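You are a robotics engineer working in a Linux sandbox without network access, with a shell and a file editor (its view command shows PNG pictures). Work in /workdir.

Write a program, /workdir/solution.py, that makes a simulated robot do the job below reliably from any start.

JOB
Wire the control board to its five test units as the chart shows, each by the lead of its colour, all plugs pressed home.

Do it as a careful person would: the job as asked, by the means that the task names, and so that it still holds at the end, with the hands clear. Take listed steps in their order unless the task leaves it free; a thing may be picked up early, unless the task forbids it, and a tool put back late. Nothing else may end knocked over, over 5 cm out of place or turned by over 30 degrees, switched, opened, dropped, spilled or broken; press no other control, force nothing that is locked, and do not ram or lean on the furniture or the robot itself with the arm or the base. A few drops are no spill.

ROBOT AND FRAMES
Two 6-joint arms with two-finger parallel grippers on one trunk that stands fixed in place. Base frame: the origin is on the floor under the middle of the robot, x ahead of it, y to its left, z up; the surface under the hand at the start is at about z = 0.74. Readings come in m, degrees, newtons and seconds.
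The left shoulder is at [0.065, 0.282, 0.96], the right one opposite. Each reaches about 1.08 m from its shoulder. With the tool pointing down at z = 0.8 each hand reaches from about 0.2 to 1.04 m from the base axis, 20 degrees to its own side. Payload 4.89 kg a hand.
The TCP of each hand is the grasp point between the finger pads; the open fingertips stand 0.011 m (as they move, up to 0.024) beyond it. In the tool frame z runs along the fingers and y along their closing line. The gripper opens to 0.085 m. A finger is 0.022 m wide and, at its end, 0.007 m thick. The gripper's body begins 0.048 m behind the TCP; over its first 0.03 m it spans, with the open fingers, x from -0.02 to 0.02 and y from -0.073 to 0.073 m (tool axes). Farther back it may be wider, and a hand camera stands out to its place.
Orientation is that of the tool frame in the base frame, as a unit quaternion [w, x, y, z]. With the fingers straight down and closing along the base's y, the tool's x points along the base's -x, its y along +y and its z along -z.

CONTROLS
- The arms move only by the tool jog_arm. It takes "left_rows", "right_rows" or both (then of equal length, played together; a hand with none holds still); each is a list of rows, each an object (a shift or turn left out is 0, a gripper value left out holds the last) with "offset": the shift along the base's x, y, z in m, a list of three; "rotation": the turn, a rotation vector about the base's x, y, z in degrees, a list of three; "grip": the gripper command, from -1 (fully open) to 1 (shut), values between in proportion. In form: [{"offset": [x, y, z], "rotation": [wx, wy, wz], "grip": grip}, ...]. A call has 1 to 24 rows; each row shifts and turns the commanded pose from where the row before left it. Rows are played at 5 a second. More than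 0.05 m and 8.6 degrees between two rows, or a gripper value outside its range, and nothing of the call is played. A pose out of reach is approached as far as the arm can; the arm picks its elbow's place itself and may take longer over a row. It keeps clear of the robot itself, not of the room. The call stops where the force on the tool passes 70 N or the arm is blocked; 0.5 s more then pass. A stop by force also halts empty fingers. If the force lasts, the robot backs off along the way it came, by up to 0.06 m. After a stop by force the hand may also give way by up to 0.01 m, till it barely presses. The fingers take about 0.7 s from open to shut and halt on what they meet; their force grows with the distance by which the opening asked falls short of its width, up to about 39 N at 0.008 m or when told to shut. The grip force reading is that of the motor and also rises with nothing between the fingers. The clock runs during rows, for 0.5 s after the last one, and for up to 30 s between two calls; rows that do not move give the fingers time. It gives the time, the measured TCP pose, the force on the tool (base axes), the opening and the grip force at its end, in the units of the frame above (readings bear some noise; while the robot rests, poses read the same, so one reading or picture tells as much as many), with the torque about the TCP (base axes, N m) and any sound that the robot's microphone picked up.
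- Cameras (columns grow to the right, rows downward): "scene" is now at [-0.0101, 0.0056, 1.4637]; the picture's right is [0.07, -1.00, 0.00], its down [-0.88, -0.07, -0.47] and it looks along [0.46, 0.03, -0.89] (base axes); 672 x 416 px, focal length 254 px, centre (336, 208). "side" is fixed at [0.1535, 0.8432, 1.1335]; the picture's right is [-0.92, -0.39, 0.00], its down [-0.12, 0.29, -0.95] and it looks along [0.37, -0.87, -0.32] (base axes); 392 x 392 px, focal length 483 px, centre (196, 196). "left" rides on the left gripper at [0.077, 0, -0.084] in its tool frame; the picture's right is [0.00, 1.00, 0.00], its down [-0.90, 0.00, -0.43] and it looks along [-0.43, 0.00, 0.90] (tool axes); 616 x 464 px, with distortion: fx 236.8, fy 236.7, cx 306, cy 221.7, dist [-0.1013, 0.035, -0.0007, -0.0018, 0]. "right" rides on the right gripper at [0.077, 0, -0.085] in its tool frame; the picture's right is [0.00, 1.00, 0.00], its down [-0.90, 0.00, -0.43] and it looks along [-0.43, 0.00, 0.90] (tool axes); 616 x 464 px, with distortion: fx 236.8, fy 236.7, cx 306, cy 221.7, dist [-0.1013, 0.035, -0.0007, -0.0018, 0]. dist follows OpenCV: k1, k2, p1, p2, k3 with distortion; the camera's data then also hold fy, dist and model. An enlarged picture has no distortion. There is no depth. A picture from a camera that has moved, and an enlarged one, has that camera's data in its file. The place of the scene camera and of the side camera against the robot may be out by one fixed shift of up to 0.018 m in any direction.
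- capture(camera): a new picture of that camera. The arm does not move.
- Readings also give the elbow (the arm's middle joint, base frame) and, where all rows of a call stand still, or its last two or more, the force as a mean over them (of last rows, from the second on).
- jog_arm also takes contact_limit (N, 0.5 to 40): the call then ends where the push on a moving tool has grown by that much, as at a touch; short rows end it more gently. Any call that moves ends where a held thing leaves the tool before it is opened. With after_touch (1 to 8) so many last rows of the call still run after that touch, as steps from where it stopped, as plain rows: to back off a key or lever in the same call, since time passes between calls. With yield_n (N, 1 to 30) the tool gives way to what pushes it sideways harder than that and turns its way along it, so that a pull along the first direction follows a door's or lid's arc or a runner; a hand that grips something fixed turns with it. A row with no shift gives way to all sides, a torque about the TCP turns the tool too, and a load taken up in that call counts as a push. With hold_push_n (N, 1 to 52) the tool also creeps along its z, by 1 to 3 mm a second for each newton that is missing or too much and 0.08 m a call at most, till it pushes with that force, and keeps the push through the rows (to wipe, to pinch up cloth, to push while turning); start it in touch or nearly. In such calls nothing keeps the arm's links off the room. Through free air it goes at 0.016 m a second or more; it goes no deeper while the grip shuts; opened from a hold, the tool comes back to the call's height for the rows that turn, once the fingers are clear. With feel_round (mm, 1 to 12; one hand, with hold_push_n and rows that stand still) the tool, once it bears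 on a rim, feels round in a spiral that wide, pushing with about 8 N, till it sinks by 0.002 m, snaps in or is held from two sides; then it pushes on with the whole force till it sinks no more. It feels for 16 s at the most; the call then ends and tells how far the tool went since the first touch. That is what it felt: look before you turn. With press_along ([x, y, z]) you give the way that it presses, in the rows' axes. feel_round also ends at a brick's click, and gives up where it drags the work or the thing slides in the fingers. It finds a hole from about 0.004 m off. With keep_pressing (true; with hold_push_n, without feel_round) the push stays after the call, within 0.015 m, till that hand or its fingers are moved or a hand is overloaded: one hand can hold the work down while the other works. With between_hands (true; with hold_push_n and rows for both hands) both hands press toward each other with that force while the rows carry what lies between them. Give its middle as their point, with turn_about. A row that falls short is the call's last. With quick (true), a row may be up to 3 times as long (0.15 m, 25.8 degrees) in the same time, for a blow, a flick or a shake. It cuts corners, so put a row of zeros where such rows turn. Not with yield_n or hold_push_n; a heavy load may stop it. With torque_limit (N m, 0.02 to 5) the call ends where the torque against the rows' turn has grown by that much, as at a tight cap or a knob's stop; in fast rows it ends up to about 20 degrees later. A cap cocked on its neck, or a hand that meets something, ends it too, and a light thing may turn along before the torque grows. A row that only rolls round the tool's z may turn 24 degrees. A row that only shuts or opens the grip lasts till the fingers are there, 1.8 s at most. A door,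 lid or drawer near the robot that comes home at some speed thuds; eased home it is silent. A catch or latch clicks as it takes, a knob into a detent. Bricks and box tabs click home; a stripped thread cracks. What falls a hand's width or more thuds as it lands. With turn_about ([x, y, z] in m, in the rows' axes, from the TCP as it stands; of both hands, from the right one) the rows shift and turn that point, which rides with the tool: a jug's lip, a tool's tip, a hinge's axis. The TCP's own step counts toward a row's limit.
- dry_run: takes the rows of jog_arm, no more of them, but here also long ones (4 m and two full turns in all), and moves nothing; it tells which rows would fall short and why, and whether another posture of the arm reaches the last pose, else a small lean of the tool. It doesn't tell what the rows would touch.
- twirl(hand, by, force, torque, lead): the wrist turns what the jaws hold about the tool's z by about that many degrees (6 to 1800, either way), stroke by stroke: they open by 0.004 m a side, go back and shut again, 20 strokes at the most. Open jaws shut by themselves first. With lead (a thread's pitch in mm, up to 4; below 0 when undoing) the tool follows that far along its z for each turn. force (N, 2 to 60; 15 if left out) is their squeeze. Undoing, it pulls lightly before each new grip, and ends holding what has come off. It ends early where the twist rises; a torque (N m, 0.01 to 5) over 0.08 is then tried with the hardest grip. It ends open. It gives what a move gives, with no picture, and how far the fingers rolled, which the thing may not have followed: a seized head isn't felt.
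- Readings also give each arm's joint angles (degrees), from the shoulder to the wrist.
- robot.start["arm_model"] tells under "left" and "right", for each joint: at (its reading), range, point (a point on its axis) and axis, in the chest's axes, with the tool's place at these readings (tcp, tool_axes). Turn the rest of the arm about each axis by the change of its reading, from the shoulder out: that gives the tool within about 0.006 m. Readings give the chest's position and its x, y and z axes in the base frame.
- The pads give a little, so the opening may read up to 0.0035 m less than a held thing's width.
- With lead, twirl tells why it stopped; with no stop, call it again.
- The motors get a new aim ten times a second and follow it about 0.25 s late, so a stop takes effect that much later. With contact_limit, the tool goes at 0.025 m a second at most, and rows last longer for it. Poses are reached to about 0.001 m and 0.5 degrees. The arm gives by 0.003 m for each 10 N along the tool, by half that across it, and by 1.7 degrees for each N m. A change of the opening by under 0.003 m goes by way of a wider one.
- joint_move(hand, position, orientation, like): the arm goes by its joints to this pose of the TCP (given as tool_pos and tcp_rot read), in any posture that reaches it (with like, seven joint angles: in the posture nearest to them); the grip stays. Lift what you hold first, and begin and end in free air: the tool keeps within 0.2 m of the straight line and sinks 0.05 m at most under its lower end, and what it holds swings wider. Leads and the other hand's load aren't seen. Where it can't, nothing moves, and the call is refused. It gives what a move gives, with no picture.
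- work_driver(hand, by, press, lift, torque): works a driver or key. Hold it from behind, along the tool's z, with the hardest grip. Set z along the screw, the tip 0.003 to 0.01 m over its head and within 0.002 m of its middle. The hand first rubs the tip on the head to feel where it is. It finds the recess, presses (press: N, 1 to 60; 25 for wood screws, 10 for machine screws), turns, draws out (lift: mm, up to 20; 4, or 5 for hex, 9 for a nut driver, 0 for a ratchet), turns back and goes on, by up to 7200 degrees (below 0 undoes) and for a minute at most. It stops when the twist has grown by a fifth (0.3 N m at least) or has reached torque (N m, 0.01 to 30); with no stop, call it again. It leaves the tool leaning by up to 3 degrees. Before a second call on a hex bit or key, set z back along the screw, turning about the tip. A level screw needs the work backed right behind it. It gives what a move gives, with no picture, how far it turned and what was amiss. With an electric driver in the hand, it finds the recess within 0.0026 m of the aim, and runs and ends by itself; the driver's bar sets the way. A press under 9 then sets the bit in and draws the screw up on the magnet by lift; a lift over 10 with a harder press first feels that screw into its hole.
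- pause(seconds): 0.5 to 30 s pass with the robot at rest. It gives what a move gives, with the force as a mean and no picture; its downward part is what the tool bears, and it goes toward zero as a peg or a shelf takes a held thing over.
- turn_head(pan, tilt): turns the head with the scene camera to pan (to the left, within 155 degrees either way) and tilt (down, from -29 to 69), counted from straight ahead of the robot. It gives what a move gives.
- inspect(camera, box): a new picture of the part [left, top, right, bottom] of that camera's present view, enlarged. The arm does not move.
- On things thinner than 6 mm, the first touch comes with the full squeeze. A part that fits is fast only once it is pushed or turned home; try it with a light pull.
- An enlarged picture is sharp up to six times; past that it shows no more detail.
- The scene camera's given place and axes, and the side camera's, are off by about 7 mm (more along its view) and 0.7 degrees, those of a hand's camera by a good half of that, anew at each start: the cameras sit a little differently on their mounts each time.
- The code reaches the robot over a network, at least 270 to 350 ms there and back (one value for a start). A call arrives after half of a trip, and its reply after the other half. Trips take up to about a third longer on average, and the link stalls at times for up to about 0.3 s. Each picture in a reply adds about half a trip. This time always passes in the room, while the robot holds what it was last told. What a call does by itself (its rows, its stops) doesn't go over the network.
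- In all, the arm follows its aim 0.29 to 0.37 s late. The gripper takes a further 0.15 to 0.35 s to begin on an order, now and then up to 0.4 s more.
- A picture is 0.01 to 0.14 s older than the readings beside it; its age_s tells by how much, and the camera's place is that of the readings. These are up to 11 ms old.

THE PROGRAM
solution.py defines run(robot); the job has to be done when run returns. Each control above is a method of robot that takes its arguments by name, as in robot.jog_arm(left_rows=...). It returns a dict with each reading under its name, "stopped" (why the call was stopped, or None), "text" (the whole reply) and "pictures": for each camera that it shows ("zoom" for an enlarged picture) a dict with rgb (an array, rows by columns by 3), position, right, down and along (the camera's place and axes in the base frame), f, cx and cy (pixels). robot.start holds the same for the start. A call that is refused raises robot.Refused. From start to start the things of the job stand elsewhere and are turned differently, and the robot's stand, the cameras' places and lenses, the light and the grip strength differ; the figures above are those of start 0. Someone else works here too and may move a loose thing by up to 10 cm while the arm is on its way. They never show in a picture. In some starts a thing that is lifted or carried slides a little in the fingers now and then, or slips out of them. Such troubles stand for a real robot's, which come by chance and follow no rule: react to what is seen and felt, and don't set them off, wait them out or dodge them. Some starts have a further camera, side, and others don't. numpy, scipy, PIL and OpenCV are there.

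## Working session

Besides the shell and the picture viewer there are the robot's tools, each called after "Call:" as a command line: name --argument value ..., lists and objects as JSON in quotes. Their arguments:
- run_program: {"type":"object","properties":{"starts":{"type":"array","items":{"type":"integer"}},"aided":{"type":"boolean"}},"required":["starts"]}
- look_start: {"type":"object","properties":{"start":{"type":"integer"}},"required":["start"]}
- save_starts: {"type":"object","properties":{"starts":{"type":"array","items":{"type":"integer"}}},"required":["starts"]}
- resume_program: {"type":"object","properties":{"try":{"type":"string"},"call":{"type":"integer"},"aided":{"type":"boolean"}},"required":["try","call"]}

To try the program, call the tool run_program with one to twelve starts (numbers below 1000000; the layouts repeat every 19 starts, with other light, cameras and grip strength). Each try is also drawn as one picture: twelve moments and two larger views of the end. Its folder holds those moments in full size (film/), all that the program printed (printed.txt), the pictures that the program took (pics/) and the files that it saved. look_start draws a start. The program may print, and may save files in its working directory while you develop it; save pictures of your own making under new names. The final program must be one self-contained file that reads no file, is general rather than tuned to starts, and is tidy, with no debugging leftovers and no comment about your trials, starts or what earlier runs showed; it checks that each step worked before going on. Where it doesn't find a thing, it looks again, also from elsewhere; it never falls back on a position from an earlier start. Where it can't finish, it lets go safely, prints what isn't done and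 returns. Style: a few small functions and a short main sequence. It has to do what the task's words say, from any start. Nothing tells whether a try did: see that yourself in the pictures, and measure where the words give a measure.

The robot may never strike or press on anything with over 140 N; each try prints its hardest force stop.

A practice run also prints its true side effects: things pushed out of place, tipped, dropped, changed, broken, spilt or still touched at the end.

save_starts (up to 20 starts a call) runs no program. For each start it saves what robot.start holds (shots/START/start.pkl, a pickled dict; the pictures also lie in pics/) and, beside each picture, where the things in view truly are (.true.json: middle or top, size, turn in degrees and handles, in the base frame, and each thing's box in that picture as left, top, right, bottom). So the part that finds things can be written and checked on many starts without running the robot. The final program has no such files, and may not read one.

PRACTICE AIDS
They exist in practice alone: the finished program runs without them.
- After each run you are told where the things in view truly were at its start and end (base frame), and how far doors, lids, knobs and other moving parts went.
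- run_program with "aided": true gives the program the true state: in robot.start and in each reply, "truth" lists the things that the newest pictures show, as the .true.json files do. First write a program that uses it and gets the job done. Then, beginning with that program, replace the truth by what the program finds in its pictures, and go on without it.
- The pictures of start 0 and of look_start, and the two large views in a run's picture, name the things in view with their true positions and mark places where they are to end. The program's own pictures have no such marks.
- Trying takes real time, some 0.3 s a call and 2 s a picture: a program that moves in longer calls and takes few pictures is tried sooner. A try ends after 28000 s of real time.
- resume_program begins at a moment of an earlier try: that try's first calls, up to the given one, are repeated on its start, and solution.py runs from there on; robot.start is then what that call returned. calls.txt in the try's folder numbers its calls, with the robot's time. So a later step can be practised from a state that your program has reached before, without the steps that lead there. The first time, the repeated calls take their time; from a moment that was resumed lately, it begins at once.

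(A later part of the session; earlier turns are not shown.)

```bash
cd /workdir; cat src/b2_plug.py src/c_hand.py
```

```text
# ---------------------------------------------------------------- seeing plugs

class Plug:
    """A plug's pose: the middle of its body; axes toward the tip, across its wide and its thin side."""

    def __init__(self, colour, centre, axes, quality=0.0):
        self.colour, self.centre, self.axes, self.quality = colour, centre, axes, quality
        self.body, self.blade = SIZES[colour]

    @property
    def tip(self):
        return self.centre + (self.body[0] + 2 * self.blade[0]) * self.axes[:, 0]

    def carried(self, place, axes):
        """This pose, given in a frame with that place and those axes, in the frame outside."""
        return Plug(self.colour, place + axes @ self.centre, axes @ self.axes, self.quality)

    def seen_from(self, place, axes):
        return self.carried(-axes.T @ place, axes.T)


def colour_map(view, colour):
    """How well each pixel fits a colour, from 0 to 1."""
    hue, tolerance, palest, deepest, darkest = HUES[colour]
    h, s, v = cv2.split(cv2.cvtColor(cv2.GaussianBlur(view.rgb, (0, 0), 0.8), cv2.COLOR_RGB2HSV))
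    margins = [(tolerance - np.abs((h - hue + 180) % 360 - 180)) / 6, (s - palest) / 0.08,
               (deepest - s) / 0.08, (v - darkest) / (0.4 * darkest)]
    return np.clip(np.min(margins, 0) + 0.5, 0, 1)


def slopes(image, blur):
    image = cv2.GaussianBlur(image, (0, 0), blur)
    return [cv2.Sobel(image, cv2.CV_32F, dx, 1 - dx, scale=1 / 8) for dx in (1, 0)]


def edge_map(view):
    """Thin edges, each with its strength along twice its angle."""
    dx, dy = slopes(np.log(view.rgb + 0.06), 1.2)
    thin = cv2.Canny(np.int16(dx * 4000), np.int16(dy * 4000), 16, 32, L2gradient=True) > 0
    power = (dx * dx + dy * dy).sum(2) + 1e-9
    weight = thin / (power + 0.025 * np.sqrt(power))
    return np.dstack([(dx * dx - dy * dy).sum(2) * weight, (2 * dx * dy).sum(2) * weight])


def box_edges(half):
    """Points on a box's edges, with each edge's direction, its two faces' normals and the length stood for."""
    samples = []
    for axis in range(3):
        along, first, second = np.roll(np.eye(3), -axis, 0)
        count = max(2, round(half[axis] / 0.0015))
        for a, b in ((1, 1), (1, -1), (-1, 1), (-1, -1)):
            for share in (np.arange(count) + 0.5) * 2 / count - 1:
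                point = (share * along + a * first + b * second) * half
                samples.append([point, along, a * first, b * second, np.full(3, 2000 * half[axis] / count)])
    return np.array(samples).transpose(1, 0, 2)


def behind_box(points, eye, half):
    ray = eye - points + 1e-9
    near, far = (-half - points) / ray, (half - points) / ray
    return np.maximum(np.minimum(near, far).max(-1), 0) < np.maximum(near, far).min(-1)


class PlugMatcher:
    """Scores poses of a plug by how its outline, edges and colours meet those in some views."""

    def __init__(self, colour, views, centre, seated=False):
        self.colour, self.views, self.seated = colour, views, seated
        body, blade = SIZES[colour]
        self.parts = [(np.zeros(3), body, ROUND, box_edges(body - ROUND)),
                      ((body[0] + blade[0]) * X, blade, 0.0004, box_edges(blade - 0.0004))]
        self.spine = np.outer([-0.024, -0.02, -0.016, -0.007, 0, 0.007, 0.016, 0.019], X)
        self.scales = [view.f / ((centre - view.place) @ view.axes[:, 2]) for view in views]
        self.maps = [(edge_map(view), colour_map(view, colour), colour_map(view, "blade")) for view in views]
        self.fields = {}

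    def blurred(self, blur):
        if blur not in self.fields:
            self.fields[blur] = []
            for scale, (edges, *colours) in zip(self.scales, self.maps):
                size = max(blur * scale, 1.0)
                near_edges = cv2.GaussianBlur(edges, (0, 0), size)
                parts = [np.dstack([near_edges, *slopes(colour, size)]) * size * 2.5 for colour in colours]
                self.fields[blur].append((parts, cv2.GaussianBlur(np.dstack(colours), (0, 0), size)))
        return self.fields[blur]

    def outline(self, part, eye):
        """Edge points of a part as seen from the eye, their outward normals, weights and which are its rim."""
        middle, _, radius, (points, along, first, second, length) = self.parts[part]
        sight = eye - middle - points
        sight /= np.linalg.norm(sight, axis=-1, keepdims=True)
        away, toward = np.sort([(sight * first).sum(-1), (sight * second).sum(-1)], 0)
        rim = away < 0
        normal = np.cross(along, sight)
        foreshortening = np.linalg.norm(normal, axis=-1, keepdims=True) + 1e-9
        normal *= np.sign((normal * (first + second)).sum(-1, keepdims=True)) / foreshortening
        points = middle + points + radius * np.where(rim[..., None], normal, (first + second) * 0.707)
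        other, half = self.parts[1 - part][:2]
        shown = np.where(rim, toward > 0, np.clip(away / 0.2 - 0.5, 0, 1))
        shown *= ~behind_box(points - other, eye - other, half - 0.0003)
        return points, normal, shown * length[:, 0] * foreshortening[..., 0], rim

    def score(self, centres, axes, blur):
        total, to_room = 0, axes.transpose(0, 2, 1)
        for view, (fields, colours) in zip(self.views, self.blurred(blur)):
            eye = (view.place - centres)[:, None] @ axes
            for part, field in enumerate(fields[:1] if self.seated else fields):
                points, normal, weight, rim = self.outline(part, eye)
                right, down = ((normal @ to_room) @ view.axes[:, :2]).transpose(2, 0, 1)
                size = np.hypot(right, down) + 1e-9
                right, down = right / size, down / size
                cos2, sin2, rise_x, rise_y = view.sample(centres[:, None] + points @ to_room, field).transpose(2, 0, 1)
                edge = np.clip(cos2 * (right ** 2 - down ** 2) + sin2 * 2 * right * down, 0, 1)
                fall = -(rise_x * right + rise_y * down)
                total += (weight * np.where(rim, edge + fall - 0.3, 0.7 * edge - 0.15)).sum(1) * (1 + 0.5 * part)
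            own, pale = view.sample(centres[:, None] + self.spine @ to_room, colours).transpose(2, 0, 1)
            total += 8 * (own[:, :6] - 1).sum(1) + 8 * (pale[:, 6:] - 1).sum(1) * (not self.seated)
        return total / (100 * len(self.views))

    def refine(self, plug, blur, steps_to_pose, rounds, prior):
        """The best pose near a given one, by drawing poses ever closer about the best so far."""
        mean, spread = np.zeros(len(steps_to_pose)), np.eye(len(steps_to_pose))
        for _ in range(rounds):
            steps = np.vstack([mean, mean + RANDOM.normal(size=(63, len(mean))) @ np.linalg.cholesky(spread).T])
            shifts, turns = np.hsplit(steps @ steps_to_pose, 2)
            centres, axes = plug.centre + shifts, Rotation.from_rotvec(turns, degrees=True).as_matrix() @ plug.axes
            scores = self.score(centres, axes, blur) - (prior(centres, axes) if prior else 0)
            order = np.argsort(-scores)[:10]
            spread = 0.6 * spread + 0.04 * (steps[order] - mean).T @ (steps[order] - mean)
            mean = steps[order].mean(0)
        return Plug(self.colour, centres[order[0]], axes[order[0]], scores[order[0]])

    def best(self, guesses, shifts=(X, Y, Z), turns=(X, Y, Z), prior=None):
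        """The best pose that the guesses lead to by shifts along and turns about the given axes."""
        for keep, blur, shift, twist, rounds in ((5, 0.0015, 0.002, 18, 7), (3, 0.0006, 0.001, 9, 12),
                                                 (1, 0.0003, 0.0005, 4, 22)):
            freedom = block_diag(shift * np.array(shifts), twist * np.array(turns))
            guesses = [self.refine(plug, blur, freedom, rounds, prior) for plug in guesses]
            guesses = sorted(guesses, key=lambda plug: -plug.quality)[:keep]
        return guesses[0]


def lumps(view, colour, centre, reach):
    """Places, at the centre's height, of patches of a colour that are thicker than a cord."""
    step = max(reach / 300, 0.0003)
    grid = plan_grid(centre, reach, reach, step)
    mask = (view.sample(grid, colour_map(view, colour)) > 0.5) & view.sees(grid)
    thickness = cv2.distanceTransform(np.uint8(mask), cv2.DIST_L2, 5) * step
    count, parts = cv2.connectedComponents(np.uint8(thickness > 0.0044))
    return [grid[parts == i].mean(0) for i in range(1, count) if 0.0048 < thickness[parts == i].max() < 0.014]


def meeting_point(views, points):
    """The point nearest to each view's line of sight through its point, and how far it misses them."""
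    rays = [unit(point - view.place) for view, point in zip(views, points)]
    across = [np.eye(3) - np.outer(ray, ray) for ray in rays]
    point = np.linalg.solve(sum(across), sum(a @ view.place for a, view in zip(across, views)))
    return point, max(np.linalg.norm(a @ (point - view.place)) for a, view in zip(across, views))


def fit_plug(colour, views, centre):
    guesses = [Plug(colour, centre, turn(Z, yaw) @ turn(Y, 10) @ turn(X, roll))
               for yaw in range(0, 360, 45) for roll in (0, 60, 120)]
    return PlugMatcher(colour, views, centre).best(guesses)


def fit_held_plug(view, expected, closing):
    """The pose of a plug between the pads, which may have slid or swivelled from the expected one."""
    def prior(centres, frames):
        misfits = [(centres - expected.centre) @ unit(expected.centre - view.place) / PR[0],
                   np.linalg.norm(frames[:, :, 0] - expected.axes[:, 0], axis=1) / PR[1]]
        return PR[2] * np.log1p(np.square(misfits)).sum(0)

    guesses = [Plug(expected.colour, expected.centre + slide * expected.axes[:, 0], turn(closing, swivel) @ expected.axes)
               for slide in (-0.008, -0.003, 0, 0.004, 0.009) for swivel in (-15, 0, 15)]
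    return PlugMatcher(expected.colour, [view], expected.centre).best(guesses, turns=[closing], prior=prior)


def fit_again(view, plug):
    """The pose of a lying plug that may have been nudged since it was measured."""
    guesses = [Plug(plug.colour, plug.centre + shift, plug.axes) for shift in 0.005 * np.array([0 * X, X, -X, Y, -Y])]
    return PlugMatcher(plug.colour, [view], plug.centre).best(guesses, shifts=[X, Y], turns=[Z])


def standing_out(view, home):
    """How far a plug stands out of its socket, and how well it is seen there."""
    heights, shifts = np.arange(-0.003, 0.01, 0.0002), np.arange(-0.0008, 0.001, 0.0004)
    centres = np.array([home.centre + height * Z + shift * Y for height in heights for shift in shifts])
    matcher = PlugMatcher(home.colour, [view], home.centre, seated=True)
    scores = matcher.score(centres, np.tile(home.axes, (len(centres), 1, 1)), 0.0004)
    return centres[scores.argmax(), 2] - home.centre[2], scores.max()


# ---------------------------------------------------------------- the working hand

def tool_angles(axes):
    """Yaw, lean and roll of a tool frame, the yaw within the wrist's range."""
    yaw, pitch, roll = Rotation.from_matrix(axes @ tool_axes(0, 0).T).as_euler("ZYX", degrees=True)
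    return np.array([(yaw + 225) % 360 - 225, -pitch, roll])


class Hand:
    """The left hand: its moves, its readings and its camera."""

    def __init__(self, robot):
        self.robot = robot
        self.reading = robot.start
        self.camera_error = np.zeros(9)
        self.white = 1.0
        self.lens = robot.start["pictures"]["left"]

    @property
    def place(self):
        return np.array(self.reading["left_tool_pos"])

    @property
    def axes(self):
        return Rotation.from_quat(np.roll(self.reading["left_tcp_rot"], -1)).as_matrix()

    @property
    def gap(self):
        return self.reading["left_finger_gap"]

    def rows(self, poses, step=0.04, twist=8.0):
        """Rows that lead from the present pose through the given (place, axes) poses."""
        rows, place, axes = [], self.place, self.axes
        for goal, goal_axes in poses:
            first, last = tool_angles(axes), tool_angles(goal_axes)
            yaw, lean, roll = np.abs(last - first)
            count = int(max(np.linalg.norm(goal - place) / step, np.hypot(yaw + roll, lean) / twist)) + 1
            for angles in np.linspace(first, last, count + 1)[1:]:
                change = Rotation.from_matrix(tool_axes(*angles) @ axes.T).as_rotvec(degrees=True)
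                rows.append({"offset": ((goal - place) / count).tolist(), "rotation": change.tolist()})
                axes = tool_axes(*angles)
            place = goal
        return rows

    def play(self, rows, **options):
        for first in range(0, len(rows), 24):
            self.reading = self.robot.jog_arm(left_rows=rows[first:first + 24], **options)
            if self.reading["stopped"]:
                return False
        return True

    def move(self, *poses, **options):
        """Go through the poses; tells whether nothing stopped the hand."""
        return self.play(self.rows(poses) + [{}], **options)

    def go(self, *poses, **options):
        if not self.move(*poses, **options) or np.linalg.norm(self.place - poses[-1][0]) > 0.01:
            raise Trouble(f"the hand did not get through ({self.reading['stopped']})")

    def creep(self, place, axes):
        """Feel the way to a pose and take out what the joints' play leaves of an error."""
        for _ in range(3):
            if not self.move((place, axes), contact_limit=7) or np.linalg.norm(self.place - place) < 0.0007:
                break
        return np.linalg.norm(self.place - place)

    def rise(self, height):
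        if self.place[2] < height:
            self.move((np.r_[self.place[:2], height], self.axes))

    def open_to(self, gap):
        self.play([{"grip": 1 - 2 * gap / WIDEST}, {}])

    def shut(self):
        self.play([{"grip": 1}, {}])

    def heard(self, sound):
        return any(sound in line for line in self.reading["text"].splitlines() if "heard" in line)

    def reaches(self, *poses):
        return "would fall short" not in self.robot.dry_run(left_rows=self.rows(poses, 0.25, 40))["text"]

    def camera_offset(self):
        """Place and axes of the camera in the tool's frame, as it is mounted by design."""
        start = Hand(self.robot)
        axes = np.array([self.lens[k] for k in ("right", "down", "along")]).T
        return (self.lens["position"] - start.place) @ start.axes, start.axes.T @ axes

    def look(self, centre=None, radius=0.04):
        """A picture from the hand's camera, enlarged around a point if one is given."""
        height, width = self.lens["rgb"].shape[:2]
        box = [0, 0, width, height]
        if centre is not None:
            place, axes = self.camera_offset()
            local = ((centre - self.place) @ self.axes - place) @ axes
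            lens = np.array([[self.lens["f"], 0, self.lens["cx"]], [0, self.lens["f"], self.lens["cy"]], Z])
            middle = cv2.projectPoints(local[None], np.zeros(3), np.zeros(3), lens,
                                       np.array(self.lens.get("dist", np.zeros(5)), float))[0].ravel()
            half = np.array([4 / 3, 1]) * np.clip(self.lens["f"] * radius / max(local[2], 0.05), 39, height / 2.1)
            middle = np.clip(middle, half, [width, height] - half)
            box = np.r_[middle - half, middle + half].round().astype(int).tolist()
        picture = self.robot.inspect(camera="left", box=box)["pictures"]["zoom"]
        return View(picture, self.white).correct(self.camera_error)


def park_right(robot):
    shift = np.array([0.45, -0.33, 1.36]) - robot.start["right_tool_pos"]
    count = int(np.linalg.norm(shift) / 0.04) + 1
    robot.jog_arm(right_rows=[{"offset": (shift / count).tolist()}] * count)


def look_at_chart(hand):
    """Read the chart with the head's camera, from several angles if need be."""
    hand.move((np.array([0.33, 0.42, 1.15]), tool_axes(0, 0)))
    for pan, tilt, reach in ((0, 50, 0.4), (0, 42, 0.3), (-8, 46, 0.3), (8, 46, 0.3), (0, 40, 0.55)):
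        hand.robot.turn_head(pan=pan, tilt=tilt)
        scene = View(hand.robot.capture(camera="scene")["pictures"]["scene"])
        corners = [[x, y + 0.012 * pan, z] for x, z in ((0.55, TABLE_Z), (0.85, 1.03)) for y in (-reach, reach)]
        pixels = np.clip(scene.pixel(np.array(corners)), 0, scene.rgb.shape[1::-1])
        box = np.r_[pixels.min(0), pixels.max(0)].astype(int).tolist()
        try:
            return read_chart(View(hand.robot.inspect(camera="scene", box=box)["pictures"]["zoom"]).rgb)
        except Trouble:
            continue
    raise Trouble("the chart could not be read")


def find_row(hand):
    """Rough places of the ten sockets."""
    height, marks = TABLE_Z + SOCKET_HEIGHT, []
    for x, y in ((0.47, 0.17), (0.47, 0.0), (0.47, -0.17), (0.42, -0.28), (0.51, -0.08), (0.51, 0.1), (0.42, 0.28)):
        hand.move((np.array([x, y, 0.93]), tool_axes(0, 0)))
        for mark in socket_marks(hand.look(np.array([x - 0.01, y, height]), 0.13), height):
            if all(np.linalg.norm(mark - other) > 0.016 for other in marks):
                marks.append(mark)
        if len(in_one_row(marks)) == 10:
            return in_one_row(marks)
    raise Trouble("the ten sockets were not found")


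def survey(hand, chart):
    """Measure the sockets, calibrate the hand's camera on them and tell which lead goes where."""
    row = find_row(hand)
    stations = [(row[8:], 0, 0), (row[6:9], 0, 40), (row[3:8], -70, -10), (row[3:8], 0, 0), (row[3:8], 70, -10),
                (row[3:8], 0, -40), (row[:3], 0, 0), (row[1:4], 0, 40)]
    views, mounts, gaps = [], [], []
    for group, yaw, lean in stations:
        middle = group.mean(0)
        ahead = (0.012 + 0.001 * abs(lean)) * (-1 if lean > 0 else 1)
        hand.move((middle + 0.1 * Z + ahead * turn(Z, yaw) @ X, tool_axes(yaw, lean)))
        views.append(hand.look(middle - 0.01 * X, 0.085))
        mounts.append(np.c_[views[-1].given[1], np.eye(3)])
        gaps.append(views[-1].given[0] - hand.place)
    offset = -np.linalg.lstsq(np.vstack(mounts), np.hstack(gaps), rcond=None)[0][3:]
    sockets, hand.camera_error = adjust(views, row, offset)
    wiring = assign_sockets(chart, sockets, views)
    hand.white = np.median(views[6].sample(plan_grid(sockets[1] - 0.011 * X, 0.003, 0.015, 0.001)), axis=(0, 1))
    return wiring
```

```bash
cd /workdir; cat src/d_plan.py src/e_work.py
```

```text
# ---------------------------------------------------------------- planning grips

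def hand_points(gap):
    """Points of the hand in the tool's frame, and the room that each needs."""
    points = []
    for behind in np.r_[0:0.05:0.005, 0.05:0.32:0.013]:
        half, reach, room = (np.interp(behind, SECTIONS[:, 0], column) for column in SECTIONS.T[1:])
        inner = gap / 2 if behind < 0.06 else 0
        points += [(x, side * y, FINGER_END - behind, room) for x in np.linspace(-half, half, 4)
                   for y in np.linspace(inner, gap / 2 + reach, 3) for side in (-1, 1)]
    points += [(x, y, z, 0.008) for x, y, z in product((0.05, 0.075, 0.097), (-0.025, 0, 0.025), (-0.08, -0.11))]
    return np.array(points)[:, :3], np.array(points)[:, 3]


class Bench:
    """The sockets, keyed by (colour, end), which of them hold a plug, and the room left to the hand."""

    def __init__(self, wiring):
        self.sockets = {(colour, end): socket for colour, pair in wiring.items()
                        for end, socket in zip(("port", "unit"), pair)}
        self.filled = set()
        self.row, self.middle, self.top = np.mean(list(self.sockets.values()), 0)
        self.table = self.top - SOCKET_HEIGHT

    def colours(self):
        """The leads from right to left, so that the hand stays free to come from the left."""
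        last = {colour: socket[1] for (colour, _), socket in sorted(self.sockets.items(), key=lambda item: item[1][1])}
        return sorted(last, key=last.get)

    def ends(self, colour, filled=False):
        keys = [key for key in self.sockets if key[0] == colour and (key in self.filled) == filled]
        return sorted(keys, key=lambda key: self.sockets[key][1])

    def home(self, key, flip=1):
        """A plug's pose when it is pressed home; it fits either way round."""
        return Plug(key[0], self.sockets[key] + 0.0113 * Z, np.array([-Z, flip * Y, flip * X]).T)

    def on_row(self, point, margin=0.0):
        return any(((HOUSING[0] - margin <= point - socket) & (point - socket <= HOUSING[1] + margin))[:2].all()
                   for socket in self.sockets.values())

    def room(self, place, axes, gap, without=None):
        """The hand's least spare room at a pose; below zero it comes too near to something."""
        boxes = [socket + shape for key, socket in self.sockets.items() for shape in (HOUSING, FITTINGS[key[1]])]
        low, high = np.swapaxes(boxes + [self.sockets[key] + SEATED for key in self.filled - {without}], 0, 1)
        points, needed = hand_points(gap)
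        points = place + points @ axes.T
        height = points[:, 2] - self.table
        to_chart = np.maximum(self.row + 0.09 + 0.5 * height - points[:, 0], height - 0.27)
        near = points[height < 0.12, None]
        to_boxes = np.full(len(points), 1.0)
        to_boxes[height < 0.12] = np.maximum(low - near, near - high).max(2).min(1)
        return (np.min([height, to_chart, to_boxes], 0) - needed).min()


class Grip:
    """A way to take a plug: from which face, how far off square, how steeply from behind and how deep."""

    def __init__(self, face, skew, slant, depth):
        self.face, self.skew, self.slant, self.depth = face, skew, slant, depth

    def pose(self, plug, skew=None):
        """The tool's pose: the fingers end short of the body's front, and the camera sees the blade."""
        side = plug.axes @ turn(X, self.face + (self.skew if skew is None else skew))
        cos, sin = np.cos(np.radians(self.slant)), np.sin(np.radians(self.slant))
        place = [0.0085 - FINGER_END * cos - 0.011 * sin, 0, FINGER_END * sin + 0.011 * cos - self.depth]
        return plug.centre + side @ place, side @ tool_axes(180, self.slant - 90)

    def held(self, plug):
        """The plug in the tool's frame once the pads have squared it."""
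        return plug.seen_from(*self.pose(plug, 0))

    def opening(self, plug):
        return 2 * np.abs(self.pose(plug)[1][:, 1] @ plug.axes) @ plug.body + 0.011

    def awkwardness(self, plug):
        closing = self.pose(plug)[1][:, 1]
        return (self.skew / 14) ** 2 + ((self.slant - 37) / 12) ** 2 + (0.011 - self.depth) / 0.005 + 2 * closing[2] ** 2


def width_of(held):
    return 2 * np.abs(held.axes[1]) @ held.body


def tool_pose(held, goal):
    """The tool's pose that puts a held plug at the goal."""
    axes = goal.axes @ held.axes.T
    return goal.centre - axes @ held.centre, axes


def way_in(bench, place, axes):
    """Poses on the way to a socket: where the plug is looked at over the bare bench, then ever nearer."""
    back = -unit(axes[:, 2] * [1, 1, 0])
    showing = np.array([bench.row - 0.13, place[1] + 0.025 * back[1], bench.table + 0.145])
    return [(showing, tool_axes(tool_angles(axes)[0], -15)),
            (place + 0.02 * back + 0.06 * Z, axes), (place + 0.02 * back + 0.028 * Z, axes)]


def way_down(bench, place, axes):
    return [(np.r_[place[:2], bench.table + 0.2], axes), (place + 0.04 * Z, axes)]


def seating_pose(hand, bench, held, key):
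    """A tool pose that seats a held plug, from the front or else from a side; None if there is none."""
    poses = [tool_pose(held, bench.home(key, flip)) for flip in (1, -1)]
    for place, axes in sorted(poses, key=lambda pose: pose[1][1, 2] - pose[1][0, 2]):
        if axes[0, 2] > -0.3 and bench.room(place, axes, width_of(held) + 0.007, key) > -0.001 \
                and hand.reaches(*way_in(bench, place, axes), (place, axes)):
            return place, axes
    return None


def possible_grips(bench, plug, slants, spread):
    """Grips with room for the hand, the handiest first; spread varies the choice after a failure."""
    grips = []
    for face, skew, slant in product((0, 90, 180, 270), range(-32, 33, 8), slants):
        axes = Grip(face, skew, slant, 0).pose(plug)[1]
        if axes[2, 2] < -0.35 and abs(axes[2, 1]) < 0.75:
            choices = (Grip(face, skew, slant, depth) for depth in (0.011, 0.008, 0.0062, 0.005, 0.0035, 0.002))
            grips.append(next((grip for grip in choices if bench.room(*grip.pose(plug), grip.opening(plug)) > 0), None))
    return sorted(filter(None, grips), key=lambda grip: grip.awkwardness(plug) + spread * RANDOM.random())


def can_take(hand, bench, plug, grip):
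    place, axes = grip.pose(plug)
    return hand.reaches(*way_down(bench, place, axes), (place, axes))


def plan_grip(hand, bench, plug, spread):
    """A grip and an empty socket that the plug can be seated in with it; None if there are none."""
    grips = possible_grips(bench, plug, (25, 31, 37, 44, 52), spread)
    for key in bench.ends(plug.colour):
        seatable = {}
        for grip in grips[:30]:
            kind = grip.face, grip.slant
            if kind not in seatable:
                seatable[kind] = seating_pose(hand, bench, grip.held(plug), key) is not None
            if seatable[kind] and can_take(hand, bench, plug, grip):
                return grip, key
    return None


# ---------------------------------------------------------------- finding loose plugs

def plug_spots(hand, bench, colour, station):
    """Where loose plugs of a colour may lie, the likeliest first."""
    hand.rise(bench.table + 0.22)
    x, y = np.array([bench.row - 0.04, bench.middle]) + station
    hand.move((np.array([x, y, bench.table + 0.28]), tool_axes(0, -15)))
    spots = []
    for side in (-0.19, 0.19):
        centre = np.array([x - 0.1, y + side, bench.table + 0.01])
        view = hand.look(centre, 0.2)
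        for spot in lumps(view, colour, centre, 0.3):
            raised = view.point(view.pixel(spot), bench.top + 0.01)
            spot = raised if bench.on_row(raised) else spot
            seated = [unit(bench.home(key).centre - view.place) for key in bench.ends(colour, filled=True)]
            if all(np.linalg.norm(np.cross(spot - view.place, ray)) > 0.014 for ray in seated) \
                    and all(np.linalg.norm(spot - other) > 0.012 for other in spots) and abs(spot[1]) < 0.55:
                spots.append(spot)
    return sorted(spots, key=lambda spot: spot[0] + max(abs(spot[1] - bench.middle) - 0.33, 0) * 3)


def measure_plug(hand, bench, colour, spot):
    """The pose of the plug at about this spot, from two views; None if there is no plug."""
    views = []
    for side in sorted((-0.09, 0.09), key=lambda side: abs(spot[1] + side - hand.place[1])):
        hand.move((np.array([spot[0] + 0.05, spot[1] + side, bench.table + 0.22]), tool_axes(0, -10)))
        views.append(hand.look(spot, 0.045))
    meetings = [meeting_point(views, pair) for pair in product(*(lumps(view, colour, spot, 0.06) for view in views))]
    centres = [point for point, miss in meetings if miss < 0.004 and -0.003 < point[2] - bench.table < 0.12]
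    plug = fit_plug(colour, views, min(centres or [spot], key=lambda point: np.linalg.norm(point - spot)))
    is_seated = any(np.linalg.norm(plug.centre - bench.home(key).centre) < 0.008 for key in bench.filled)
    return plug if plug.quality > 0.55 and not is_seated else None


def loose_plugs(hand, bench, colour, other_first):
    """The lead's loose plugs, one by one; looks from further places till all of them are found."""
    found, tried = [], []
    for station in ((0, 0), (-0.08, -0.2), (-0.08, 0.2), (0.14, 0)):
        spots = plug_spots(hand, bench, colour, station)[:5]
        if other_first and len(bench.ends(colour)) == 2:
            spots[:2] = spots[:2][::-1]
        for spot in spots:
            if any(np.linalg.norm(spot - other) < 0.006 for other in tried):
                continue
            tried.append(spot)
            plug = measure_plug(hand, bench, colour, spot)
            if plug and all(np.linalg.norm(plug.centre - other.centre) > 0.008 for other in found):
                found.append(plug)
                yield plug
                if len(found) == len(bench.ends(colour)):
                    return


# ---------------------------------------------------------------- handling plugs

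def pick_up(hand, bench, plug, grip):
    """Take a plug and lift it; gives its expected pose in the tool's frame."""
    hand.open_to(grip.opening(plug))
    hand.go(*way_down(bench, *grip.pose(plug)))
    plug = fit_again(hand.look(plug.centre, 0.03), plug)
    place, axes = grip.pose(plug)
    if plug.quality < 0.3 or bench.room(place, axes, grip.opening(plug)) < -0.002:
        raise Trouble("the plug has moved")
    hand.creep(place + 0.012 * Z, axes)
    if hand.creep(place, axes) > 0.008:
        raise Trouble("something is in the fingers' way")
    held = grip.held(plug)
    held.centre += (place - hand.place) @ axes * [1, 0, 1]
    hand.shut()
    hand.rise(bench.table + 0.145)
    if hand.gap < 0.003:
        raise Trouble("the fingers missed the plug")
    return held


def measure_held(hand, expected):
    """The pose that the plug really has between the pads."""
    if abs(hand.gap - 0.0145) > 0.0028:
        raise Trouble("the plug is not square between the pads")
    outside = expected.carried(hand.place, hand.axes)
    plug = fit_held_plug(hand.look(outside.centre, 0.026), outside, hand.place, hand.axes, hand.gap)
    held = plug.seen_from(hand.place, hand.axes)
    if held.quality < 0.3:
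        raise Trouble("the plug is not seen between the pads")
    across = held.axes[:, np.abs(held.axes[1]).argmax()]
    square = Rotation.align_vectors([Y * np.sign(across[1])], [across])[0].as_matrix()
    return Plug(held.colour, held.centre * [1, 0, 1], square @ held.axes, held.quality)


def press_in(hand, place, axes, sweep):
    """Feel for the socket and press; tells whether the plug snapped home. A sweep pushes cords off the mouth."""
    if sweep:
        ahead = unit(axes[:, 2] * [1, 1, 0])
        hand.move((place - 0.018 * ahead + 0.006 * Z, axes), contact_limit=3)
        place = np.r_[place[:2], np.clip(hand.place[2] - 0.01, place[2] - 0.002, place[2] + 0.001)]
        hand.move((place - 0.018 * ahead + 0.011 * Z, axes), (place + 0.004 * ahead + 0.011 * Z, axes), contact_limit=9)
    hand.creep(place + 0.0115 * Z, axes)
    hand.play([{}] * 5, hold_push_n=16, feel_round=6, press_along=[0, 0, -1])
    return hand.heard("snap")


def let_go(hand, bench):
    """Open a little and back out along the fingers, clear of the cords."""
    hand.open_to(hand.gap + 0.009)
    out = hand.place - 0.045 * hand.axes[:, 2]
    hand.move((out, hand.axes), (out - 0.06 * hand.axes[:, 2] * [1, 1, 0.3], hand.axes))


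def plug_in(hand, bench, held, key):
    """Seat the held plug; it is measured anew before each try."""
    place, axes = seating_pose(hand, bench, held, key) or (None, None)
    for attempt in range(3):
        if place is None:
            break
        hand.go(way_in(bench, place, axes)[0])
        held = measure_held(hand, held)
        place, axes = seating_pose(hand, bench, held, key) or (None, None)
        if place is None:
            break
        hand.go(*way_in(bench, place, axes)[1:])
        if press_in(hand, place, axes, sweep=attempt > 0):
            bench.filled.add(key)
            return let_go(hand, bench)
        hand.go((hand.place + 0.02 * Z, axes), way_in(bench, place, axes)[1])
    raise Trouble("the plug did not go in")


def lay_down(hand, bench, held, drag=False):
    """Put the held plug on the open bench; drag first lifts the whole lead out of its place."""
    seated = bench.ends(held.colour, filled=True)
    anchor = bench.sockets[(seated or bench.ends(held.colour))[0]]
    spot = np.array([bench.row - 0.18, anchor[1] if seated else hand.place[1], bench.table + 0.075])
    spot[:2] = np.clip(spot[:2] + RANDOM.uniform(-0.025, 0.025, 2), [0.27, -0.27], [0.4, 0.27])
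    axes = tool_axes(0 if seated else -50, np.clip(-np.degrees(np.arcsin(held.axes[2, 0])), -55, 0))
    hand.rise(bench.table + 0.145)
    if drag:
        hand.move((np.r_[hand.place[:2] - [0.1, 0], bench.table + 0.42], tool_axes(0, -10)),
                  (spot - 0.18 * Y + 0.3 * Z, axes))
    hand.move((spot + 0.07 * Z, axes), (spot, axes))
    hand.move((spot - 0.047 * Z, axes), contact_limit=5)
    hand.open_to(0.04)


def unplug(hand, bench, key):
    """Pull a seated plug out again, to start its lead afresh."""
    plug = bench.home(key)
    for slant in (37, 28):
        grip = Grip(180, 0, slant, 0.009)
        if seating_pose(hand, bench, grip.held(plug), key):
            place, axes = grip.pose(plug)
            ahead = unit(axes[:, 2] * [1, 1, 0])
            hand.open_to(0.025)
            hand.go(way_in(bench, place, axes)[0], (place - 0.05 * ahead + 0.02 * Z, axes))
            hand.creep(place + 0.001 * Z, axes)
            hand.shut()
            bench.filled.discard(key)
            hand.move((place + 0.03 * Z, axes), (place - 0.02 * ahead + 0.06 * Z, axes), way_in(bench, place, axes)[0])
            return lay_down(hand, bench, grip.held(plug), drag=True)
    raise Trouble("the seated plug is out of reach")


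def connect_one(hand, bench, colour, failures):
    """One try at seating a plug of this lead, or at least at laying it where it can be taken better."""
    spread, plugs = 1.5 * min(failures, 2), []
    for plug in loose_plugs(hand, bench, colour, other_first=failures % 2):
        plugs.append(plug)
        plan = plan_grip(hand, bench, plug, spread)
        if plan:
            held = pick_up(hand, bench, plug, plan[0])
            try:
                return plug_in(hand, bench, held, plan[1])
            except Trouble:
                if hand.gap > 0.003:
                    lay_down(hand, bench, held)
                raise
    for plug in plugs:
        for grip in possible_grips(bench, plug, (37, 52, 70, 90), spread)[:25]:
            if can_take(hand, bench, plug, grip):
                lay_down(hand, bench, pick_up(hand, bench, plug, grip))
                raise Trouble("the plug had to be laid elsewhere first")
    for key in bench.ends(colour, filled=True):
        unplug(hand, bench, key)
    raise Trouble("no plug was found that can be taken")


def connect_lead(hand, bench, colour):
    failures = 0
    while bench.ends(colour) and failures < 8:
        try:
            connect_one(hand, bench, colour, failures)
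        except Trouble as trouble:
            failures += 1
            print(f"{colour} lead: {trouble}")


def check_seated(hand, bench):
    """Look at each seated plug again; those that are not home count as loose."""
    hand.rise(bench.table + 0.22)
    for key in sorted(bench.filled, key=lambda key: bench.sockets[key][1]):
        home = bench.home(key)
        for aside in (0, -0.06, 0.06):
            hand.move((home.centre + [-0.1, aside, 0.17], tool_axes(0, 12)))
            out, quality = standing_out(hand.look(home.centre, 0.03), home)
            if out < 0.002 and quality > 0.15:
                break
        else:
            bench.filled.discard(key)


def run(robot):
    hand = Hand(robot)
    try:
        park_right(robot)
        bench = Bench(survey(hand, look_at_chart(hand)))
    except Trouble as trouble:
        print(f"Nothing is wired: {trouble}.")
        return
    for _ in range(3):
        for colour in bench.colours():
            connect_lead(hand, bench, colour)
        check_seated(hand, bench)
        if len(bench.filled) == len(bench.sockets):
            break
    hand.move((np.array([bench.row - 0.1, 0.25, bench.table + 0.3]), tool_axes(0, 0)))
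    missing = [" ".join(key) for key in bench.sockets if key not in bench.filled]
    print("Not plugged in: " + ", ".join(missing) if missing else "All five leads are plugged in.")
```

```bash
cd /workdir; cat src/b_survey.py src/dev.py; cat src/off.py 2>/dev/null || cat off.py
```

```text
# ---------------------------------------------------------------- chart, sockets and labels

def word_shape(rgb):
    """A printed word, cut to its bounds and scaled so that two prints can be compared."""
    dark = ink(rgb, 15)
    count, parts, stats, _ = cv2.connectedComponentsWithStats(np.uint8(dark > 0.5 * dark.max()))
    letters = [i for i in range(1, count)
               if 0.6 * stats[1:, 3].max() < stats[i, 3] and stats[i, 2] > 1]
    left, top, width, height = cv2.boundingRect(np.uint8(np.isin(parts, letters)))
    shape = cv2.resize(dark[top:top + height, left:left + width], (72, 14), interpolation=cv2.INTER_AREA)
    shape = cv2.GaussianBlur(shape, (0, 0), 1.0)
    return unit((shape - shape.mean()).ravel())


def chart_boxes(rgb):
    """Corners of the outlined name boxes, clockwise from the top left."""
    for level in (0.12, 0.08, 0.16, 0.05):
        outlines, _ = cv2.findContours(np.uint8(ink(rgb, 21) < level), cv2.RETR_LIST, cv2.CHAIN_APPROX_NONE)
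        boxes = []
        for outline in outlines:
            hull = cv2.convexHull(outline)
            corners = cv2.approxPolyDP(hull, 0.03 * cv2.arcLength(hull, True), True)[:, 0]
            short, long = sorted(cv2.minAreaRect(hull)[1])
            if len(corners) == 4 and short > 14 and 2.2 < long / short < 4 \
                    and cv2.contourArea(outline) > 0.7 * short * long:
                offsets = (corners - corners.mean(0)) / [3, 1]
                boxes.append(np.float32(corners[np.argsort(np.arctan2(*offsets.T[::-1]))]))
        if len(boxes) >= 10:
            size = np.median([cv2.contourArea(box) for box in boxes])
            boxes = [box for box in boxes if 0.6 < cv2.contourArea(box) / size < 1.6]
        if len(boxes) == 10:
            return boxes
    raise Trouble("the chart's boxes were not found")


def straightened(rgb, corners):
    frame = np.float32([[-2, -3], [122, -3], [122, 43], [-2, 43]])
    return cv2.warpPerspective(rgb, cv2.getPerspectiveTransform(np.float32(corners), frame), (120, 40))


def read_chart(rgb):
    """The chart's lines as {colour: (shape of the port's name, shape of the unit's name)}."""
    boxes = sorted(chart_boxes(rgb), key=lambda box: box[:, 0].mean())
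    ports, units = (sorted(side, key=lambda box: box[:, 1].mean()) for side in (boxes[:5], boxes[5:]))
    names, misfits = [], []
    for port, device in zip(ports, units):
        names.append([word_shape(straightened(rgb, box)) for box in (port, device)])
        paper = np.percentile(straightened(rgb, port), 75, axis=(0, 1))
        between = straightened(rgb, [port[1], device[0], device[3], port[2]]) / paper
        lines = cv2.blur(np.float32(np.percentile(between, 75, axis=1)), (1, 5))
        bar = lines[lines.sum(1).argmin()]
        misfits.append([np.linalg.norm(bar - tint) for tint in TINTS.values()])
    _, colours = linear_sum_assignment(misfits)
    return {list(TINTS)[colour]: pair for colour, pair in zip(colours, names)}


def socket_marks(view, height):
    """Middles of the small dark rectangles on light faces that lie at this height."""
    step = 0.0005
    grid = plan_grid(view.point(np.array(view.rgb.shape[1::-1]) / 2, height), 0.2, 0.4, step)
    plan = view.sample(grid)
    dark = ink(plan, 25)
    outlines, _ = cv2.findContours(np.uint8(dark > 0.17), cv2.RETR_LIST, cv2.CHAIN_APPROX_NONE)
    marks = []
    for outline in outlines:
        left, top, width, depth = cv2.boundingRect(outline)
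        if not (17 <= width <= 34 and 9 <= depth <= 24 and 1.15 < width / depth < 2.2
                and cv2.contourArea(outline) > 0.72 * (width - 1) * (depth - 1) and min(left, top) > 8):
            continue
        around = np.s_[top - 8:top + depth + 8, left - 8:left + width + 8]
        rim = np.ones(dark[around].shape, bool)
        rim[4:-4, 4:-4] = False
        face = np.median(plan[around][rim], 0)
        if dark[around][rim].mean() < 0.06 and face.min() > 0.75 * face.max() and view.sees(grid[around]).all():
            weight = np.clip(dark[around] * 6 - 0.6, 0, 1) * ~rim
            marks.append(np.tensordot(weight, grid[around], 2) / weight.sum())
    return marks


def in_one_row(marks):
    """The most marks that stand on one line across the bench, from right to left."""
    marks = np.reshape(sorted(marks, key=lambda mark: mark[1]), (-1, 3))
    best = marks[:0]
    for i, first in enumerate(marks):
        for last in marks[i + 1:]:
            along = unit(last - first)
            row = marks[np.abs((marks - first) @ np.cross(Z, along)) < 0.004]
            if along[1] > 0.95 and len(row) > len(best):
                best = row
    return best


def adjust(views, sockets, offset):
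    """Sockets and the hand camera's mounting error that agree best with all the views."""
    sightings = []
    for view in views:
        for mark in socket_marks(view, sockets[:, 2].mean()):
            gaps = np.linalg.norm(sockets - mark, axis=1)
            if gaps.min() < 0.014:
                sightings.append((view, gaps.argmin(), view.pixel(mark)))
    if np.bincount([index for _, index, _ in sightings], minlength=len(sockets)).min() < 1:
        raise Trouble("a socket was not seen from near")

    def misfit(values):
        error, places = np.r_[values[:6], offset], values[6:].reshape(-1, 3)
        pixels = [view.correct(error).pixel(places[index]) - seen for view, index, seen in sightings]
        level = places[:, 2] - places[:, 2].mean()
        return np.r_[np.ravel(pixels), level / 0.001, values[:3] / 0.02, values[3:6] / 0.03]

    fit = least_squares(misfit, np.r_[np.zeros(6), sockets.ravel()], loss="soft_l1", f_scale=0.4, x_scale=0.001)
    if np.median(np.abs(fit.fun)) > 0.6:
        raise Trouble("the views of the sockets disagree")
    return fit.x[6:].reshape(-1, 3), np.r_[fit.x[:6], offset]


def label_shape(views, socket, half_width):
    """The word printed before a socket, from the view that shows it largest."""
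    grid = plan_grid(socket - LABEL_BEFORE * X, 0.0075, half_width, 0.0003)
    showing = [view for view in views if view.sees(grid).all()]
    if not showing:
        raise Trouble("a label was not seen")
    view = max(showing, key=lambda v: cv2.contourArea(np.float32(v.pixel(grid[[0, 0, -1, -1], [0, -1, -1, 0]]))))
    return word_shape(view.sample(grid))


def assign_sockets(chart, sockets, views):
    """{colour: (board port, unit socket)}; the board's ports are the five closest together."""
    first = np.argmin(sockets[4:, 1] - sockets[:-4, 1])
    on_board = np.isin(np.arange(10), np.arange(first, first + 5))
    sides = []
    for side, group in enumerate((sockets[on_board], sockets[~on_board])):
        half_width = min(np.diff(group[:, 1]).min() / 2, 0.024)
        labels = [label_shape(views, socket, half_width) for socket in group]
        likeness = np.array([[words[side] @ label for label in labels] for words in chart.values()])
        rows, columns = linear_sum_assignment(-likeness)
        if (likeness.argmax(1) != columns).sum() > 1 or likeness[rows, columns].mean() < 0.6:
            raise Trouble("the labels do not match the chart")
        sides.append(group[columns])
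    return dict(zip(chart, zip(*sides)))


# ---- development only
import pickle, sys, builtins
np.set_printoptions(precision=4, suppress=True, linewidth=200)
LOG = []
TAG = ['']
DETAIL = open('detail.txt', 'w', buffering=1)
def note(*a):
    builtins.print(*a, file=DETAIL)
class Spy:
    def __init__(s, robot):
        s.robot = robot; s.start = robot.start; s.Refused = robot.Refused; s.last = robot.start; s.truth = None; s.n = 0; s.hand = None
    def __getattr__(s, name):
        f = getattr(s.robot, name)
        def call(**k):
            r = f(**k); s.n += 1
            if 'left_tool_pos' in r:
                s.last = r
                known = ('time_s', 'left_', 'right_', 'chest', 'head pan', 'left joints', 'right joints')
                extra = [l for l in r['text'].split('\n') if l and not l.startswith(known)]
                note(f"  #{s.n} t={r['time_s']} {name}", len(k.get('left_rows', [])), {a: b for a, b in k.items() if 'rows' not in a}, r['left_tool_pos'],
                     tool_angles(Rotation.from_quat(np.roll(r['left_tcp_rot'], -1)).as_matrix()).round(1), 'F', r['left_force'], 'gap', r['left_finger_gap'], r['stopped'] or '', *extra)
            if name == 'dry_run' and 'would fall short' in r['text']:
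                note(f"  #{s.n} dry", r['text'][:200])
            if name == 'inspect':
                p = dict(r['pictures']['zoom']); p['rgb'] = cv2.imencode('.png', p['rgb'])[1]
                s.truth = r.get('truth')
                LOG.append(dict(tag=TAG[0], cam=k['camera'], pic=p, n=s.n, truth=s.truth, err=None if s.hand is None else s.hand.camera_error,
                                r={a: b for a, b in s.last.items() if a.startswith('left_') or a == 'time_s'}))
                with open('log.pkl', 'ab') as o: pickle.dump(LOG[-1], o)
                note(f"  #{s.n} pic {len(LOG) - 1} {TAG[0]}")
            return r
        return call

import builtins, time, traceback
EVENTS = []
def print(*a, file=None):
    if file is None: EVENTS.append(' '.join(map(str, a))); file = DETAIL; a = ('>>>',) + a
    builtins.print(*a, file=file)
SPY = []
def _angs(p):
    y, pi, r = Rotation.from_matrix(p.axes).as_euler('ZYX', degrees=True); return np.array([y, pi, (r + 90) % 180 - 90]).round(0)
def _err(p):
    T = [t for t in (SPY[0].truth or []) if t['name'] == p.colour + ' plug']
    if not T: return ''
    t = min(T, key=lambda t: np.linalg.norm(t['centre'] - p.centre))
    tilt = np.degrees(np.arccos(abs(p.axes[2, 0])))
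    return f"ERR {((p.centre - t['centre']) * 1e3).round(1)} dtilt {tilt - t['tilt']:.0f}"
def _show(v):
    if isinstance(v, Plug): return f"{v.colour}{v.centre.round(4)}{_angs(v)} q{v.quality:.2f}"
    if isinstance(v, Grip): return f"Grip({v.face},{v.skew},{v.slant},{v.depth})"
    if isinstance(v, (tuple, list)): return '(' + ', '.join(_show(x) for x in v) + ')'
    if isinstance(v, np.ndarray): return str(v.round(4)) if v.ndim == 1 else 'axes' + str(tool_angles(v).round(0))
    if isinstance(v, (Hand, Bench, View)): return ''
    return str(v)
def _wrap(name, tag=True):
    f = globals()[name]
    def g(*a, **k):
        old = TAG[0]
        col = [x if isinstance(x, str) else x.colour for x in a if isinstance(x, (str, Plug))]
        if tag: TAG[0] = name + ' ' + ''.join(col[:1]); note(name, *[_show(x) for x in a], k or '')
        t0 = time.process_time()
        try: r = f(*a, **k)
        finally: TAG[0] = old
        note('=', name, _show(r), _err(r) if isinstance(r, Plug) and r.centre[2] > 0.5 else '', f'cpu {time.process_time() - t0:.1f}')
        with open('res.pkl', 'ab') as o:
            pickle.dump((name, len(LOG), [vars(x) if isinstance(x, (Plug, Grip)) else x for x in (*a, r) if not isinstance(x, (Hand, Bench, View, list, tuple))]), o)
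        return r
    globals()[name] = g
for _n in 'plug_spots measure_plug plan_grip pick_up measure_held press_in let_go lay_down unplug check_seated'.split(): _wrap(_n)
for _n in 'fit_plug fit_again fit_held_plug standing_out'.split(): _wrap(_n, False)
_run, _init, _binit = run, Hand.__init__, Bench.__init__
def _hinit(s, robot):
    _init(s, robot)
    if SPY[0].hand is None: SPY[0].hand = s
def _bi(s, wiring):
    _binit(s, wiring); pickle.dump((wiring, SPY[0].hand.white), open('wiring.pkl', 'wb'))
Hand.__init__ = _hinit; Bench.__init__ = _bi
def run(robot):
    SPY.append(Spy(robot))
    try: _run(SPY[0])
    except Exception: EVENTS.append(traceback.format_exc()[-600:])
    builtins.print(f"t={SPY[0].last['time_s']} calls={SPY[0].n}", '; '.join(e.replace(' lead: the', ':') for e in EVENTS)[:900])
import pickle, sys, time
exec(open('src/a_base.py').read()+open('src/b_survey.py').read()+open('src/b2_plug.py').read()+open('src/c_hand.py').read()+open('src/d_plan.py').read()+open('src/e_work.py').read())
from dv import load,pic
from sheet import sheet
np.set_printoptions(precision=1,suppress=True,linewidth=200)
def white_of(L):
    v=View(pic(L[10])).correct(L[-1]['err']); m=in_one_row(socket_marks(v,0.777))
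    return np.median(v.sample(plan_grid(m[1]-0.011*X,0.003,0.015,0.001)),axis=(0,1))
def view(l,white):
    v=View(pic(l)).correct(l['err']); v.rgb=v.rgb/np.float32(white); return v
def overlay(v,p,half=170):
    im=np.clip(v.rgb*170,0,255).astype(np.uint8); m=PlugMatcher.__new__(PlugMatcher)
    PlugMatcher.__init__(m,p.colour,[],p.centre)
    eye=((v.place-p.centre)@p.axes)[None,None]
    for part in (0,1):
        pts,n,w,rim=m.outline(part,eye)
        for q,ww,r in zip(v.pixel(p.centre+pts[0]@p.axes.T),w[0],rim[0]):
            if ww>0: cv2.circle(im,(int(q[0]*16),int(q[1]*16)),26,(255,0,255) if r else (0,255,255),-1,cv2.LINE_AA,4)
    c=v.pixel(p.centre)
    return cv2.getRectSubPix(im,(2*half,2*half),(float(c[0]),float(c[1])))
def angs(p):
    y,pi,r=Rotation.from_matrix(p.axes).as_euler('ZYX',degrees=True); return np.array([y,pi,(r+90)%180-90])
def results(run):
    R=[]
    with open(f'runs/{run}/res.pkl','rb') as f:
        while True:
            try: R.append(pickle.load(f))
            except EOFError: return R
def mk(d): return Plug(d['colour'],d['centre'],d['axes'],d['quality'])
```

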